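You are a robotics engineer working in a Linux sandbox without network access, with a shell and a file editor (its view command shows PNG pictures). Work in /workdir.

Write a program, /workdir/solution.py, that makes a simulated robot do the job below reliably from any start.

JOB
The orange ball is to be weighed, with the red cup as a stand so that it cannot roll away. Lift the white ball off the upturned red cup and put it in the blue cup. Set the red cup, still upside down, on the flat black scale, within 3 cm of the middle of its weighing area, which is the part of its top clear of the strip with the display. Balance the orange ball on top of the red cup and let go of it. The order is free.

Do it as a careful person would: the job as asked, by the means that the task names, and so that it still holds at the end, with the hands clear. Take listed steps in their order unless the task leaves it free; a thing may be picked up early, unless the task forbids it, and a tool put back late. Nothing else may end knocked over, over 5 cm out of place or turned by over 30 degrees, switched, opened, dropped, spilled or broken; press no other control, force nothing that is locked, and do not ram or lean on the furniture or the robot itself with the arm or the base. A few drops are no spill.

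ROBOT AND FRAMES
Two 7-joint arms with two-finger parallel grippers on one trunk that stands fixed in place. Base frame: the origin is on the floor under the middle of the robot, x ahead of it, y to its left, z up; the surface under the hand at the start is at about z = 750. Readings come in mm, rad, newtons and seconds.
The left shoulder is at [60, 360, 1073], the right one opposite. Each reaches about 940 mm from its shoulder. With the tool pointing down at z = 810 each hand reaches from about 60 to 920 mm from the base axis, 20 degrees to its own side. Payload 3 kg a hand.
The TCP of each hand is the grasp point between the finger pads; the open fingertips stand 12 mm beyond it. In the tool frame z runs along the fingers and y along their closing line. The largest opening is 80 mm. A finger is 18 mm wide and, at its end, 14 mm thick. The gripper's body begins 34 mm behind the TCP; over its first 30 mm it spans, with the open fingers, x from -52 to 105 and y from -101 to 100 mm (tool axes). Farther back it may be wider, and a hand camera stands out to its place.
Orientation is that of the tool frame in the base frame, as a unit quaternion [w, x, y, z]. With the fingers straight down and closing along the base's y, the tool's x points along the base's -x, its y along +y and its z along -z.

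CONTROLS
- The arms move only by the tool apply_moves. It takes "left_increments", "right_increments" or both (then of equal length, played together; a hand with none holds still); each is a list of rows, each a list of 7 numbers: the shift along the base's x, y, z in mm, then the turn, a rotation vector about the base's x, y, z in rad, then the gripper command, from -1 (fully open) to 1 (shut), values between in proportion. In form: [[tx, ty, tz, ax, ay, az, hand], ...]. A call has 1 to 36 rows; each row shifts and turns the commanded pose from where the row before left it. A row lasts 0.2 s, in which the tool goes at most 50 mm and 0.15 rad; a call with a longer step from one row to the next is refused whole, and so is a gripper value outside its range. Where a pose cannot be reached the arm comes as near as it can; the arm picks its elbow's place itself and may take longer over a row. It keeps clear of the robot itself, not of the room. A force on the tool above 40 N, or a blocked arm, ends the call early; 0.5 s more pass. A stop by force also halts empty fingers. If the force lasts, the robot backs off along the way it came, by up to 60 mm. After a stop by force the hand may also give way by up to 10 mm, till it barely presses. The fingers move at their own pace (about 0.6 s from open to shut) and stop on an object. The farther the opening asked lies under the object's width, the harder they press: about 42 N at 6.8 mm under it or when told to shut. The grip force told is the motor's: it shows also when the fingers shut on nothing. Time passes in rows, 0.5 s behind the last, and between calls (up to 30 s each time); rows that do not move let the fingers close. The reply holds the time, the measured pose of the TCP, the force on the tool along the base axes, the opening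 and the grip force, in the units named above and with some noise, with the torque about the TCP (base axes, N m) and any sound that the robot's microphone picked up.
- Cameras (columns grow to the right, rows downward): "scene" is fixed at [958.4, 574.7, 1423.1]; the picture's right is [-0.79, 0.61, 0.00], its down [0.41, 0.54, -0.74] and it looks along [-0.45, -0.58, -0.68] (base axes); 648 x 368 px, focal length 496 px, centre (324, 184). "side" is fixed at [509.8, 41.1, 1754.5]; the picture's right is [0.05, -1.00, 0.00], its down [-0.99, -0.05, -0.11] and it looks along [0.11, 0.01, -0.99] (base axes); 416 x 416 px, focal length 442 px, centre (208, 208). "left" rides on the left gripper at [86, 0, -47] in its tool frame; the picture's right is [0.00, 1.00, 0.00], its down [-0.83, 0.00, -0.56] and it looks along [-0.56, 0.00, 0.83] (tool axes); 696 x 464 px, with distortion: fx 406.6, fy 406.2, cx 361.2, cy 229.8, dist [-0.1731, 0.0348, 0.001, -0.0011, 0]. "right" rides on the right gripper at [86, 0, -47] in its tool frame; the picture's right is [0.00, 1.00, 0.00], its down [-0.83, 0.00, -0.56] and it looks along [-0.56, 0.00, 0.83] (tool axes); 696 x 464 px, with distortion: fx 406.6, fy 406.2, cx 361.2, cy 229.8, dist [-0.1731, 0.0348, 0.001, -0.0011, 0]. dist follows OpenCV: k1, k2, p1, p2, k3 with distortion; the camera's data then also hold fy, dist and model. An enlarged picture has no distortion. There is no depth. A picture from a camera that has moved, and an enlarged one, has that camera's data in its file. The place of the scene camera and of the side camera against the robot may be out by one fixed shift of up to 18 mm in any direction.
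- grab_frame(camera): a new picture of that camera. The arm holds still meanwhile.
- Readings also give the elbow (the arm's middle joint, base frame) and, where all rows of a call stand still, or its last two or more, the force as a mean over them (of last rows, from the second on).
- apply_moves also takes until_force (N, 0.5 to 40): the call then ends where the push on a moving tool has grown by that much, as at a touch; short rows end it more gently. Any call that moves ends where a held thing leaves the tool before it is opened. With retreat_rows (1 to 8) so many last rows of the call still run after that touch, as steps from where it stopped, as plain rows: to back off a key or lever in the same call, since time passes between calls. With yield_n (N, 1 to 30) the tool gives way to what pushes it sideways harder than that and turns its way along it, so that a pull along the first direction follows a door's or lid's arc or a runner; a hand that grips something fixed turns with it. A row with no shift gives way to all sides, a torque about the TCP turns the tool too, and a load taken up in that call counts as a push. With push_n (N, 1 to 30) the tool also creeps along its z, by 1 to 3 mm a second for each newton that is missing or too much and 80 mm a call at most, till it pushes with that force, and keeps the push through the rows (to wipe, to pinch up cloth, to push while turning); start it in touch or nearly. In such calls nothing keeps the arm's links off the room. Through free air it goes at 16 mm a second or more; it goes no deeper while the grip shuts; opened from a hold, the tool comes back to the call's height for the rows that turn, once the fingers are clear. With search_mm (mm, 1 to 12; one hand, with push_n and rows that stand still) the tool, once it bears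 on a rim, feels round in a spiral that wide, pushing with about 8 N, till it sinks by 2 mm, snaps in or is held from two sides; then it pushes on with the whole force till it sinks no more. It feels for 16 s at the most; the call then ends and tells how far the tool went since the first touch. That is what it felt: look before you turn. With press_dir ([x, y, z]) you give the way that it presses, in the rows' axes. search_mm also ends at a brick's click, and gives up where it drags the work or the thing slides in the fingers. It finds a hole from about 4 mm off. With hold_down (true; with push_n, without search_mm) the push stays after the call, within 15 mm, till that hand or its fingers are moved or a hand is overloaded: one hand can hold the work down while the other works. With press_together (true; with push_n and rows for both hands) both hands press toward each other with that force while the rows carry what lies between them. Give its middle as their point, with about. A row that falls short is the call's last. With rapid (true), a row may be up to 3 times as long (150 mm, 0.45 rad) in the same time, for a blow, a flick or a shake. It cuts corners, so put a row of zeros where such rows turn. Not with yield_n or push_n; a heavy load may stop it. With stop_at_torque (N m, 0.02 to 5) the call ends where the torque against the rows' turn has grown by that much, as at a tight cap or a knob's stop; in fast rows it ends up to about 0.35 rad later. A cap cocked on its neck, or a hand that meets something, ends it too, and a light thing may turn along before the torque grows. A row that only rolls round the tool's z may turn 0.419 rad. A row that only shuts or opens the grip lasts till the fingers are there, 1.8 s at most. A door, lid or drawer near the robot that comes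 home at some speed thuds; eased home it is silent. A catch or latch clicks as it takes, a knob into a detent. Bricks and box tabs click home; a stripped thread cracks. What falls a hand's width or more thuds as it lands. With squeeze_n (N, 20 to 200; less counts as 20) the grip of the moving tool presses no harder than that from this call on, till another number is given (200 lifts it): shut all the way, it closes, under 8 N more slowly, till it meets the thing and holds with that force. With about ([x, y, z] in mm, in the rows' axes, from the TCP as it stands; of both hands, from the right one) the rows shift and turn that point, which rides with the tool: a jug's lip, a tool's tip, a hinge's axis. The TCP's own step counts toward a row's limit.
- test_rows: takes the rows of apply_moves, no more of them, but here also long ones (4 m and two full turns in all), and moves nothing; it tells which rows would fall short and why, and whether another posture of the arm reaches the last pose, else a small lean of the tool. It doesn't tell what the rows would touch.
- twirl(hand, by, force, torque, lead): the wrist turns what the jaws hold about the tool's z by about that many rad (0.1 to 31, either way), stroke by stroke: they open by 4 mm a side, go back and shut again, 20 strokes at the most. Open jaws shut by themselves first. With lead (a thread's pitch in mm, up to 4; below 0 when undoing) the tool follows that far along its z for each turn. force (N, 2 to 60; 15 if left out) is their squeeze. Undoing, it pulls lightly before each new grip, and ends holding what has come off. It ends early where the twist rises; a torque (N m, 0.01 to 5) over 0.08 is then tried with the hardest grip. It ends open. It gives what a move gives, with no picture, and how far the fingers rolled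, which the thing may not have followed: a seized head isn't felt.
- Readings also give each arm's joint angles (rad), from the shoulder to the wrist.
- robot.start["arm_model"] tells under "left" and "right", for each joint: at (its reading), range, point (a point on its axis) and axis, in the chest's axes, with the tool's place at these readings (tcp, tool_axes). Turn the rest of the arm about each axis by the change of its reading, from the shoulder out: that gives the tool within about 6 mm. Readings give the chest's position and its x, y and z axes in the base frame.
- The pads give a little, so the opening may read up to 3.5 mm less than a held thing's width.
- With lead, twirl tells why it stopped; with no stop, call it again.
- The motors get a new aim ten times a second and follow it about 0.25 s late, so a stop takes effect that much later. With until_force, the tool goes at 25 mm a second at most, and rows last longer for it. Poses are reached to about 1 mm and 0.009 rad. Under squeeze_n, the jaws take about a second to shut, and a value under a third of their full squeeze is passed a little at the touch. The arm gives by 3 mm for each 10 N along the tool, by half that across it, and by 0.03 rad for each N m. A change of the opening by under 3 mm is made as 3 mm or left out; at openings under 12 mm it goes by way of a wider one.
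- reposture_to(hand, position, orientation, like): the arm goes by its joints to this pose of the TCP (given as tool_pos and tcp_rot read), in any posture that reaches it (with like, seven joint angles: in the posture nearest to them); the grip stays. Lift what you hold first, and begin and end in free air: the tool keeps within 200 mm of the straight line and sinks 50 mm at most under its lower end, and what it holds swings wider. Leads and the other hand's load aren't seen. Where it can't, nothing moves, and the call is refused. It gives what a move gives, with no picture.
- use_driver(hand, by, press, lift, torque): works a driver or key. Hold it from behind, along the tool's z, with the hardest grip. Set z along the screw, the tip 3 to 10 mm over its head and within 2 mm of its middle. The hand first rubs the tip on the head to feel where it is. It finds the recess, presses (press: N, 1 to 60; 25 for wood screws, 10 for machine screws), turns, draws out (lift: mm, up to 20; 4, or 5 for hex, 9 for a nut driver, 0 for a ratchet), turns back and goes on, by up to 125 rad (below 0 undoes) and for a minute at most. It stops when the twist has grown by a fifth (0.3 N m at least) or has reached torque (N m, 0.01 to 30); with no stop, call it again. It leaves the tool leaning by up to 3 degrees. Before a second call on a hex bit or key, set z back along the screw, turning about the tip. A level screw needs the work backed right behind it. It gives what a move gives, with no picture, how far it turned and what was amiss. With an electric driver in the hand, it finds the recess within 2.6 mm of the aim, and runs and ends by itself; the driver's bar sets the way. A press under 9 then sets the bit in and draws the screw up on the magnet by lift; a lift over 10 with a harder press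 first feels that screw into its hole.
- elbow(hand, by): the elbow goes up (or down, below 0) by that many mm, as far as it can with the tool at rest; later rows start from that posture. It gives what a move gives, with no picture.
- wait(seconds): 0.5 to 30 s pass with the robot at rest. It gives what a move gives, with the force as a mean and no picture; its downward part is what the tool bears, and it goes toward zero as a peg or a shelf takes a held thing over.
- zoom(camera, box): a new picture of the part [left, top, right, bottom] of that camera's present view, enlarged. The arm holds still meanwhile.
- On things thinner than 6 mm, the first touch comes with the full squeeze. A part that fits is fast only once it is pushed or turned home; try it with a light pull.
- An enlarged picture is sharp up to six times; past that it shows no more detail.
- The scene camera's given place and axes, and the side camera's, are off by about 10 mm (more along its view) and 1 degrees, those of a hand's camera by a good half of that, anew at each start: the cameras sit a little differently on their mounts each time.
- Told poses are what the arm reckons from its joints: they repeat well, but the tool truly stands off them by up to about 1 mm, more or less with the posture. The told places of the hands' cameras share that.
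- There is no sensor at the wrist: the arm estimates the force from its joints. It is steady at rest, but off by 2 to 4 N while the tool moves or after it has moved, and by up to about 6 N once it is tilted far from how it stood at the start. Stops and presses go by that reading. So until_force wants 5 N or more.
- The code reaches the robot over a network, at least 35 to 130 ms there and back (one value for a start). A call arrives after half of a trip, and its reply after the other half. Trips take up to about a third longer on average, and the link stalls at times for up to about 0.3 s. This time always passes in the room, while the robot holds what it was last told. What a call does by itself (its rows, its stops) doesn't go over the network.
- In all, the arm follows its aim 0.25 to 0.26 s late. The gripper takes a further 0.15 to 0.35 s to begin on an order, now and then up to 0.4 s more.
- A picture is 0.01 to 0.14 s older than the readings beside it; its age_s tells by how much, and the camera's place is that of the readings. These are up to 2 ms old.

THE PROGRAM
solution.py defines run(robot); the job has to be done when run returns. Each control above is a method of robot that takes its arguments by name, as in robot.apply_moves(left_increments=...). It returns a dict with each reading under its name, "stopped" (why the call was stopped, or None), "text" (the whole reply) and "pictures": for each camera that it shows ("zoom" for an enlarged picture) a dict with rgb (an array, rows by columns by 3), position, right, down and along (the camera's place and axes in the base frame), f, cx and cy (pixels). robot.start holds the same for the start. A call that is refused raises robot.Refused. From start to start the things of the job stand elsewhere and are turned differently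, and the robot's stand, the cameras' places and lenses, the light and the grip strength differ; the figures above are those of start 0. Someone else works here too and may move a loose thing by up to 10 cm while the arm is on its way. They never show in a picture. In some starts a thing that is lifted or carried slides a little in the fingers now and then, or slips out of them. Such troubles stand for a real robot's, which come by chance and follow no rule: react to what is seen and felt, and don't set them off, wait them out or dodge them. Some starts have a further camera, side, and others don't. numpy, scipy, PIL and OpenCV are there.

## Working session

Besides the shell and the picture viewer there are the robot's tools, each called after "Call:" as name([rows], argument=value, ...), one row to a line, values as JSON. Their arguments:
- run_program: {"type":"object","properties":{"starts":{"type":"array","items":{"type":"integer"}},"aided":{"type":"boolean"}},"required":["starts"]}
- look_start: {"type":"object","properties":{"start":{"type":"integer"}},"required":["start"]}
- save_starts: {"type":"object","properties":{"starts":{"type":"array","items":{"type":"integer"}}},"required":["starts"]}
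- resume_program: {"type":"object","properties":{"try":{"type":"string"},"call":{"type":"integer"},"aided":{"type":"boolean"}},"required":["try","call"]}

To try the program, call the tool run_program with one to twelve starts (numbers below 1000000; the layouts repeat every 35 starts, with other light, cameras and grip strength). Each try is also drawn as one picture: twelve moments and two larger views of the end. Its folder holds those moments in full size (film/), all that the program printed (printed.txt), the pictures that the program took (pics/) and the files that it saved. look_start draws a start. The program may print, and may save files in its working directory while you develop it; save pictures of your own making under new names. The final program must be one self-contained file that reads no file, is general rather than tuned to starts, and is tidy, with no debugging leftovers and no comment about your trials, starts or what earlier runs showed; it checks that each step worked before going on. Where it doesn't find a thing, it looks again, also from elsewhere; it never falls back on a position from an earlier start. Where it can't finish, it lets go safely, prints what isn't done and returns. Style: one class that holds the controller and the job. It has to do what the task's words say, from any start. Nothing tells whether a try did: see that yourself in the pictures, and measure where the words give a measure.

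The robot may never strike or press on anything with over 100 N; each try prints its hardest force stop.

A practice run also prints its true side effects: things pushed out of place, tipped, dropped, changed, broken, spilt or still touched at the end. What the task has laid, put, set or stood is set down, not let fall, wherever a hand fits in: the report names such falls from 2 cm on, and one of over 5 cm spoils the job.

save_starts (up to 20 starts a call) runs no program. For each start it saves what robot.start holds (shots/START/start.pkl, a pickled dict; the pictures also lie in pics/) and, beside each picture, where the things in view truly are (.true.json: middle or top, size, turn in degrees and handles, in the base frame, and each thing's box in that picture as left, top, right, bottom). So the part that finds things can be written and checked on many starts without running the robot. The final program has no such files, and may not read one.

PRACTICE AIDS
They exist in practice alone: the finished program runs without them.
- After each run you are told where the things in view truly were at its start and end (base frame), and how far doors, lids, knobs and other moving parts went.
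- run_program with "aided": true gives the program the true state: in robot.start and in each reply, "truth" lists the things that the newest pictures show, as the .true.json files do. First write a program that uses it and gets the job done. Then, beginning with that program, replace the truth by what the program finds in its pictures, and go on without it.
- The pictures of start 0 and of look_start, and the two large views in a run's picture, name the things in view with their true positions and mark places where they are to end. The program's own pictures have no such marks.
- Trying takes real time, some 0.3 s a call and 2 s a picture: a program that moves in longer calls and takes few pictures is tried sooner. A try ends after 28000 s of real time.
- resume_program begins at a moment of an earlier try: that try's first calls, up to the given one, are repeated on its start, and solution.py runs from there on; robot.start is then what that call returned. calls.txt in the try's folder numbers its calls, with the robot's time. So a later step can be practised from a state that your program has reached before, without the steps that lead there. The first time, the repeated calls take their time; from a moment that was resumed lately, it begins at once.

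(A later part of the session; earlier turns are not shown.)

View /workdir/my/log.png

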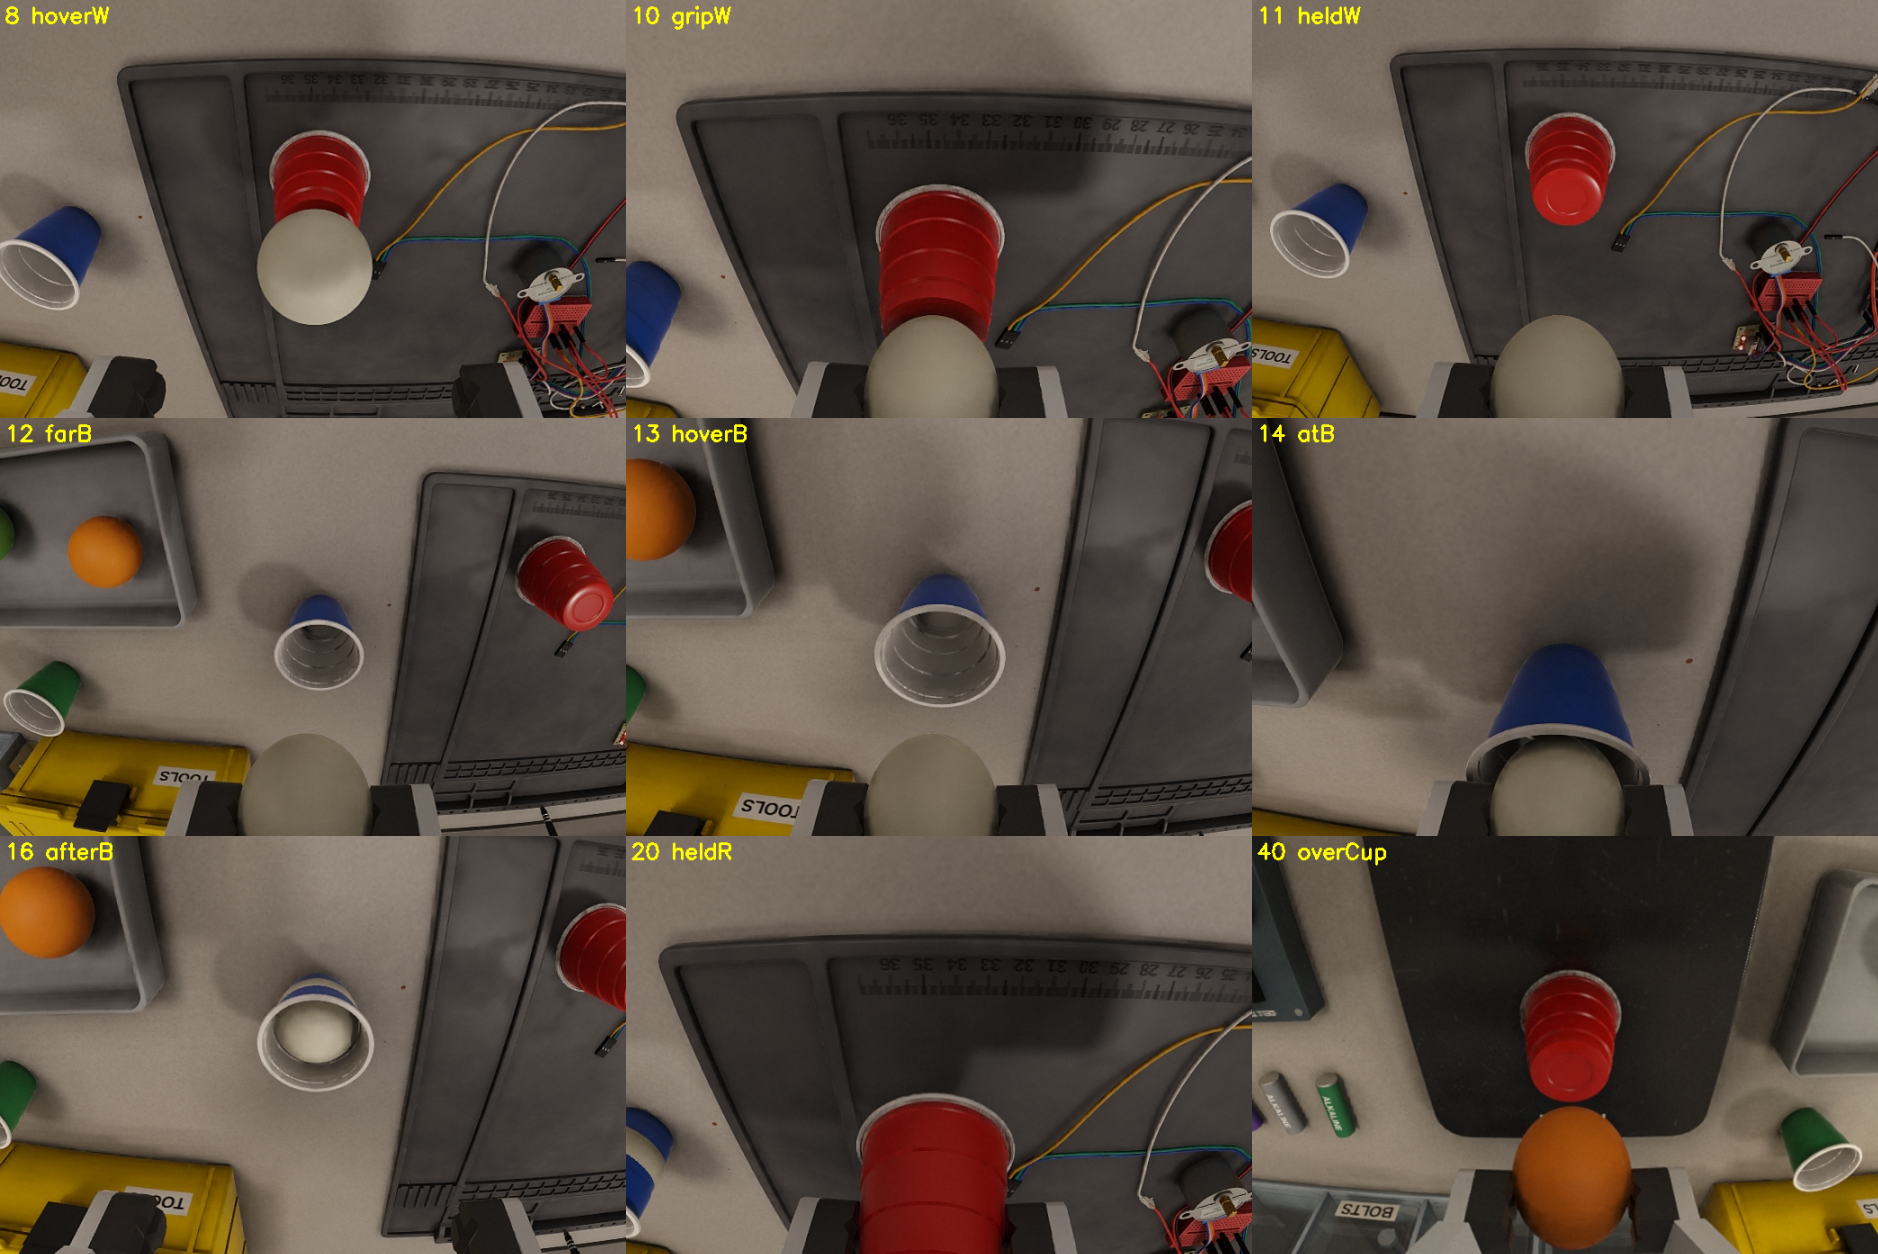

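```bash
cd /workdir; cat > proto.py <<'E'
import pickle,numpy as np,cv2
from types import SimpleNamespace as NS
from scipy.spatial.transform import Rotation as Ro
from scipy.optimize import least_squares
def mk(pic,corr=np.zeros(6)):
    R=np.column_stack([pic['right'],pic['down'],pic['along']]); R=Ro.from_matrix(R).as_matrix()
    v=NS(R0=R,t0=np.array(pic['position']),f=np.array([pic['f'],pic.get('fy',pic['f'])]),c=np.array([pic['cx'],pic['cy']]),dist=np.array(pic.get('dist',np.zeros(5))),rgb=pic['rgb'])
    v.img=cv2.GaussianBlur(pic['rgb'].astype(np.float32),(0,0),0.8)
    setc(v,corr); return v
def setc(v,corr):
    v.R=v.R0@Ro.from_rotvec(corr[3:]).as_matrix(); v.t=v.t0+v.R0@corr[:3]
def distort(v,x,y):
    k1,k2,p1,p2,k3=v.dist; r=x*x+y*y; g=1+r*(k1+r*(k2+r*k3))
    return x*g+2*p1*x*y+p2*(r+2*x*x), y*g+p1*(r+2*y*y)+2*p2*x*y
def proj(v,P):
    q=(P-v.t)@v.R; z=np.maximum(q[...,2],1)
    return np.stack(distort(v,q[...,0]/z,q[...,1]/z),-1)*v.f+v.c
def rays(v,px):
    d=(np.asarray(px,float)-v.c)/v.f; u=d.copy()
    for _ in range(15): u+=d-np.stack(distort(v,u[...,0],u[...,1]),-1)
    r=np.concatenate([u,np.ones_like(u[...,:1])],-1)@v.R.T
    return r/np.linalg.norm(r,axis=-1,keepdims=True)
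def sample(img,px):
    return cv2.remap(img,px[...,0].astype(np.float32),px[...,1].astype(np.float32),cv2.INTER_LINEAR,borderMode=cv2.BORDER_REPLICATE)
def sph(v,C,r=20,n=72):
    a=C-v.t; d=np.linalg.norm(a); a/=d; u=np.cross(a,v.R[:,1]); u/=np.linalg.norm(u); w=np.cross(a,u)
    t=np.linspace(0,2*np.pi,n,endpoint=False)[:,None]; N=np.cos(t)*u+np.sin(t)*w
    return C-a*r*r/d+N*r*np.sqrt(1-r*r/d/d),N
def fit_sphere(v,C,reaches=(25,8,3),dbg=None):
    for reach in reaches:
        P,N=sph(v,C); p=proj(v,P); n=proj(v,P+N*.5)-p; n/=np.linalg.norm(n,axis=1,keepdims=True)
        s=np.arange(-reach-1,reach+1.1,.5); prof=sample(v.img,p[:,None]+s[None,:,None]*n[:,None])
        g=np.linalg.norm(prof[:,2:]-prof[:,:-2],axis=2); k=g[:,1:-1].argmax(1)+1; i=np.arange(len(k))
        a,b,c=g[i,k-1],g[i,k],g[i,k+1]; off=s[k+1]+.5*np.clip(.5*(a-c)/np.minimum(a-2*b+c,-1e-6),-1,1)
        e=p+off[:,None]*n; ok=(e>2).all(1)&(e<np.array(v.img.shape[1::-1])-3).all(1)&(b>2)
        r=rays(v,e[ok]); best=None; rng=np.random.default_rng(0)
        for _ in range(200):
            try: m=np.linalg.solve(r[rng.choice(len(r),3,replace=False)],np.ones(3))
            except: continue
            L=np.linalg.norm(m); res=(np.arccos(np.clip(r@m/L,-1,1))-np.arccos(min(1/L,1)))*v.f[0]
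            sc=np.sum(np.abs(res)<.7)
            if best is None or sc>best[0]: best=(sc,np.abs(res)<.7)
        m=np.linalg.lstsq(r[best[1]],np.ones(best[0]),rcond=None)[0]; L=np.linalg.norm(m)
        C=v.t+m/L*20/np.sqrt(1-1/L/L)
    return C,best[0]/72
def calib(obs,usetruth=None):
    def res(x):
        out=[x[:3]/10,x[3:6]/.02]
        for v,cc in obs:
            setc(v,x[:6]); q=((x[6:9] if usetruth is None else usetruth)-v.t)@v.R; d=np.linalg.norm(cc); a=cc/d; e=q-cc*(1+x[9]*d/200); al=e@a
            out+=[(e-al*a)/.5,[al/(d*d/20000)]]
        out.append([x[9]/.02])
        return np.concatenate(out)
    v,cc=obs[0]; x=np.r_[np.zeros(6),v.t0+v.R0@cc,0]
    r=least_squares(res,x,x_scale=[1]*3+[.005]*3+[1]*3+[.005]); 
    return r.x,r.fun,np.sqrt(np.diag(np.linalg.inv(r.jac.T@r.jac)))
if __name__=='__main__':
  np.set_printoptions(precision=3,suppress=True,linewidth=150)
  L=pickle.load(open('runs/004_start0/log.pkl','rb'))
  for tags,B in((('calW','hoverW'),np.array([687,320,816.])),(('calO',),np.array([665,55,774.]))):
    obs=[]
    for e in L:
        if e['tag'] in tags:
            v=mk(e['pic']); C,q=fit_sphere(v,B); cc=(C-v.t)@v.R; print(e['tag'],C-B,q,np.linalg.norm(cc)); obs.append((v,cc))
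    x,f,sd=calib(obs); print(x,x[6:9]-B,'\n',sd,'\n',f[6:-1].reshape(-1,4).T)
    x,f,sd=calib(obs,B) if 0 else (x,f,sd)
    np.save('my/corr_%s.npy'%tags[0],x[:6])
E
python3 proto.py
```

```text
calW [ 3.207 -4.563  8.941] 1.0 295.14685699547124
calW [ 4.728 -1.877  8.823] 1.0 220.19871458499378
calW [ 3.064 -7.149  6.863] 1.0 217.19712332584152
calW [ 0.022 -5.702  8.284] 1.0 221.7406191189533
calW [ 3.167 -2.22   9.703] 1.0 218.7736358995198
calW [ 3.114 -5.719  8.309] 0.9722222222222222 155.078166493805
hoverW [ 2.904 -5.657  8.369] 0.9861111111111112 128.9893432350553
[  5.176  -6.649   5.574   0.003  -0.007  -0.005 687.15  318.702 815.917  -0.001] [ 0.15  -1.298 -0.083] 
 [1.467 1.393 2.009 0.004 0.004 0.011 0.669 1.    1.76  0.007] 
 [[ 0.32  -0.449  0.044 -0.369 -0.05   0.537 -0.001]
 [ 0.006 -0.015  0.34   0.21  -0.5   -0.142  0.081]
 [ 0.004  0.095  0.054 -0.098  0.082  0.024 -0.013]
 [ 0.118 -0.071 -0.008  0.154  0.147 -0.196 -0.162]]
calO [ 3.723 -3.267 -2.001] 1.0 306.08247465441195
calO [ 3.703 -0.508 -2.218] 1.0 239.0127658994848
calO [ 3.412 -2.782 -2.614] 1.0 237.8789040639258
calO [ 2.685 -5.713 -2.659] 1.0 241.1759875830126
calO [ 3.824 -3.176 -1.302] 1.0 237.46630242634637
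calO [ 3.23  -2.993 -1.579] 1.0 193.9630461338956
[  1.449  -1.697  -1.67    0.002   0.002   0.006 665.108  53.801 773.454  -0.005] [ 0.108 -1.199 -0.546] 
 [1.849 1.808 3.284 0.006 0.006 0.013 1.033 1.287 1.89  0.008] 
 [[-0.098  0.265 -0.233  0.399 -0.211 -0.132]
 [ 0.051  0.14  -0.088 -0.092 -0.09   0.072]
 [-0.001 -0.053 -0.019  0.089  0.009 -0.003]
 [ 0.198  0.045  0.042 -0.425 -0.023  0.03 ]]
```

```bash
cd /workdir; cat > shape.py <<'E'
from proto import *
L=pickle.load(open('runs/004_start0/log.pkl','rb')); cw=np.load('my/corr_calW.npy')
def circ(c,r,n=200):
    t=np.linspace(0,2*np.pi,n); return np.c_[c[0]+r*np.cos(t),c[1]+r*np.sin(t),np.full(n,c[2])]
out=[]
for tag,C,circs in [('hoverR',[687.1,318.7,752],[(25,1),(23,2.3),(17,45),(12,45)]),('heldW',[687.1,318.7,752],[(25,1),(23,2.3),(17,45),(12,45)]),('hoverB',[722,171.7,750],[(25,44),(22.5,44),(17,0)]),('heldW',[722,171.7,750],[(25,44),(22.5,44),(17,0)])]:
    e=[e for e in L if e['tag']==tag][0]; v=mk(e['pic'],cw); C=np.array(C); c=proj(v,C+[0,0,22]).astype(int); x0,y0=max(c[0]-90,0),c[1]-100
    im=cv2.resize(v.rgb[y0:y0+200,x0:x0+180,::-1],None,fx=4,fy=4,interpolation=cv2.INTER_CUBIC)
    im=np.clip(im*1.3,0,255).astype(np.uint8)
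    for r,z in circs:
        for p in (proj(v,circ(C+[0,0,z],r,60))-[x0,y0]+.5)*4-.5: cv2.circle(im,tuple(np.round(p).astype(int)),1,(0,255,0),-1)
    out.append(im)
cv2.imwrite('my/shape.png',np.vstack([np.hstack(out[:2]),np.hstack(out[2:])]))
E
python3 shape.py
```

```text
(no output)
```

View /workdir/my/shape.png

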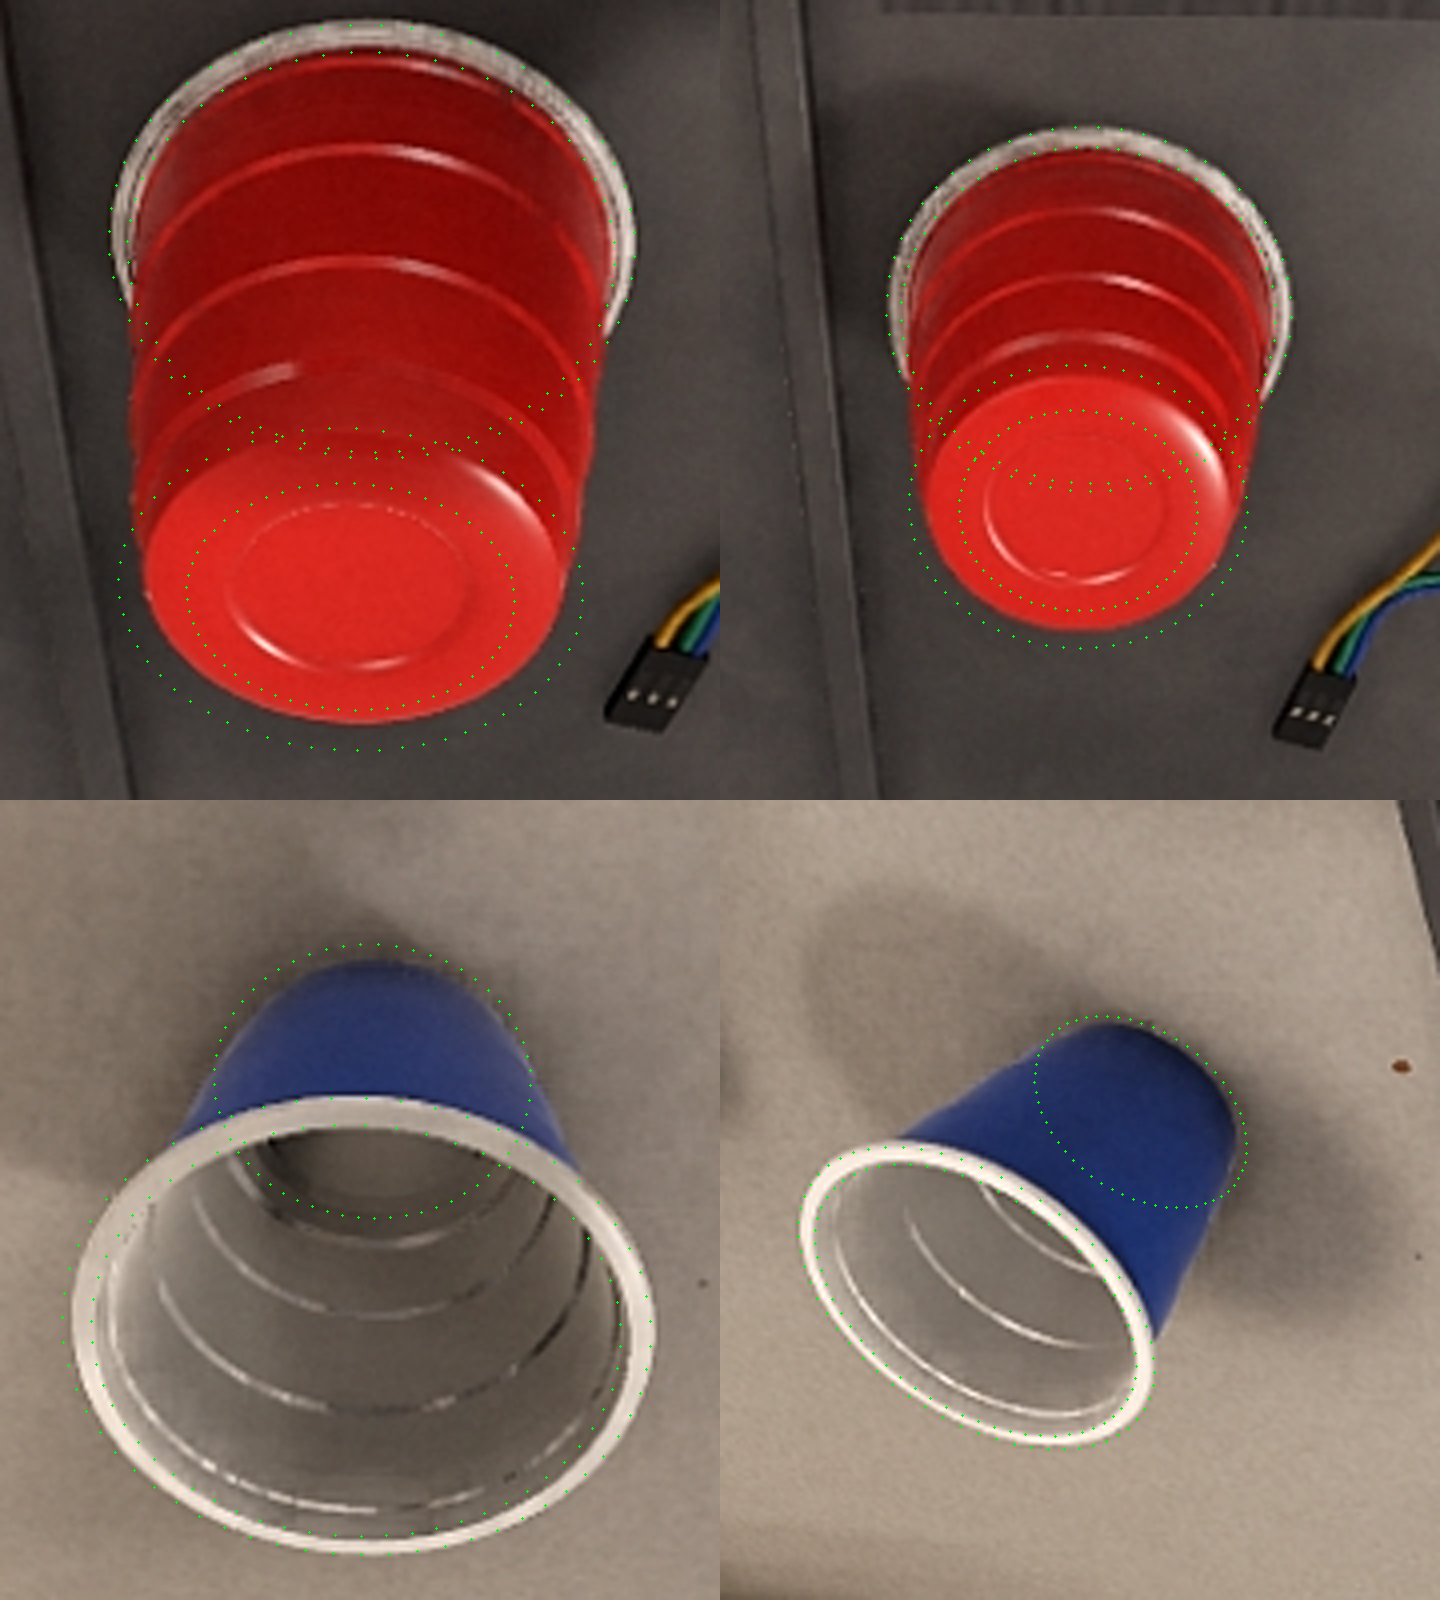

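```bash
cd /workdir; cat > truth.py <<'E'
import json,glob,pickle,numpy as np
def truth(s):
    th={}
    for f in sorted(glob.glob(f'shots/{s}/pics/*.true.json')):
        for t in json.load(open(f))['things']:
            th[(t['name'],tuple(t.get('centre',t.get('top'))))]=t
    red=np.array([p for (n,p) in th if n=='upturned red cup'][0]); o=red-[687,320,796]
    T=dict(white=red+[0,0,20],red=red-[0,0,44],orange=o+[665,55,774],green_ball=o+[648,-30,774],green=o+[780,-40,750],scale=o+[660,-210,768],tray=o+[660,10,778],off=o)
    T['blue']=[np.array(p)*[1,1,0]+[0,0,750] for (n,p),t in th.items() if n=='small plastic cup' and t['tilt']==0 and np.hypot(*(np.array(p)-T['green'])[:2])>5][0]
    return T
E
cat > stats.py <<'E'
from proto import *
from truth import truth
S={}
for s in range(35):
    d=pickle.load(open(f'shots/{s}/start.pkl','rb')); T=truth(s)
    for h in('left','right'):
        v=mk(d['pictures'][h]); img=v.img
        med=np.median(img.reshape(-1,3)[::7],axis=0)
        g=img.mean(2); sel=(g>np.percentile(g,50))&(g<np.percentile(g,85)); wb=np.median(img[sel],axis=0)
        S.setdefault('wb',[]).append([wb[0]/wb[1],wb[2]/wb[1],wb[1]])
        hsv=cv2.cvtColor(img/wb,cv2.COLOR_RGB2HSV)
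        for n,P in [('orange',T['orange']),('greenb',T['green_ball']),('red',T['red']+[0,0,12]),('blue',T['blue']+[0,0,8]),('green',T['green']+[0,0,8]),('white',T['white']),('box',T['off']+[930,60,840]),('cloth',T['off']+[440,-400,753])]:
            p=proj(v,P).astype(int)
            if 25<p[0]<670 and 25<p[1]<400:
                w=hsv[p[1]-20:p[1]+20,p[0]-20:p[0]+20].reshape(-1,3)
                w=w[w[:,1]>.3] if n!='white' else w[w[:,2]>np.percentile(w[:,2],60)]
                if len(w)<60: continue
                hh=np.where(w[:,0]>300,w[:,0]-360,w[:,0])
                S.setdefault(n,[]).append(np.r_[np.percentile(hh,[5,50,95]),np.percentile(w[:,1],[25,50]),np.percentile(w[:,2],[10,50])])
np.set_printoptions(precision=2,suppress=True,linewidth=150)
for n,a in S.items():
    a=np.array(a);print(n,len(a),'min',a.min(0),'med',np.median(a,0),'max',a.max(0))
E
python3 stats.py
```

```text
wb 70 min [  0.98   0.87 114.91] med [  1.04   0.94 149.24] max [  1.1    1.   198.49]
orange 63 min [20.55 27.11 31.91  0.56  0.74  0.31  0.79] med [23.1  31.36 34.95  0.76  0.83  0.7   1.17] max [28.13 37.46 44.    0.8   0.86  1.06  1.44]
greenb 45 min [94.4  96.19 99.23  0.41  0.46  0.32  0.7 ] med [ 96.9   98.52 103.41   0.5    0.55   0.58   0.95] max [ 99.53 100.99 107.4    0.56   0.6    0.94   1.29]
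red 37 min [-2.3  -0.34  1.97  0.64  0.7   0.53  0.73] med [-0.18  1.31  3.27  0.77  0.83  0.74  0.87] max [0.5  1.8  7.15 0.83 0.87 0.93 1.  ]
blue 56 min [223.66 224.89 226.73   0.38   0.44   0.26   0.35] med [225.04 226.19 229.21   0.56   0.67   0.49   0.66] max [227.78 229.76 233.2    0.66   0.72   0.65   0.82]
green 59 min [116.17 129.98 132.65   0.35   0.39   0.25   0.36] med [127.71 134.01 135.93   0.51   0.58   0.31   0.41] max [136.63 138.86 140.45   0.62   0.67   0.39   0.5 ]
white 30 min [52.75 64.71 77.38  0.01  0.01  1.05  1.16] med [ 76.14 105.64 155.85   0.03   0.03   1.26   1.34] max [218.95 219.81 220.77   0.07   0.09   1.41   1.45]
box 31 min [29.86 51.33 52.86  0.6   0.71  0.33  1.07] med [45.29 53.21 54.24  0.88  0.98  0.51  1.31] max [51.39 55.6  60.92  0.99  0.99  1.19  1.51]
cloth 2 min [207.36 208.14 208.85   0.36   0.37   1.16   1.18] med [207.53 208.43 209.33   0.37   0.37   1.18   1.2 ] max [207.7  208.72 209.81   0.37   0.37   1.19   1.22]
```

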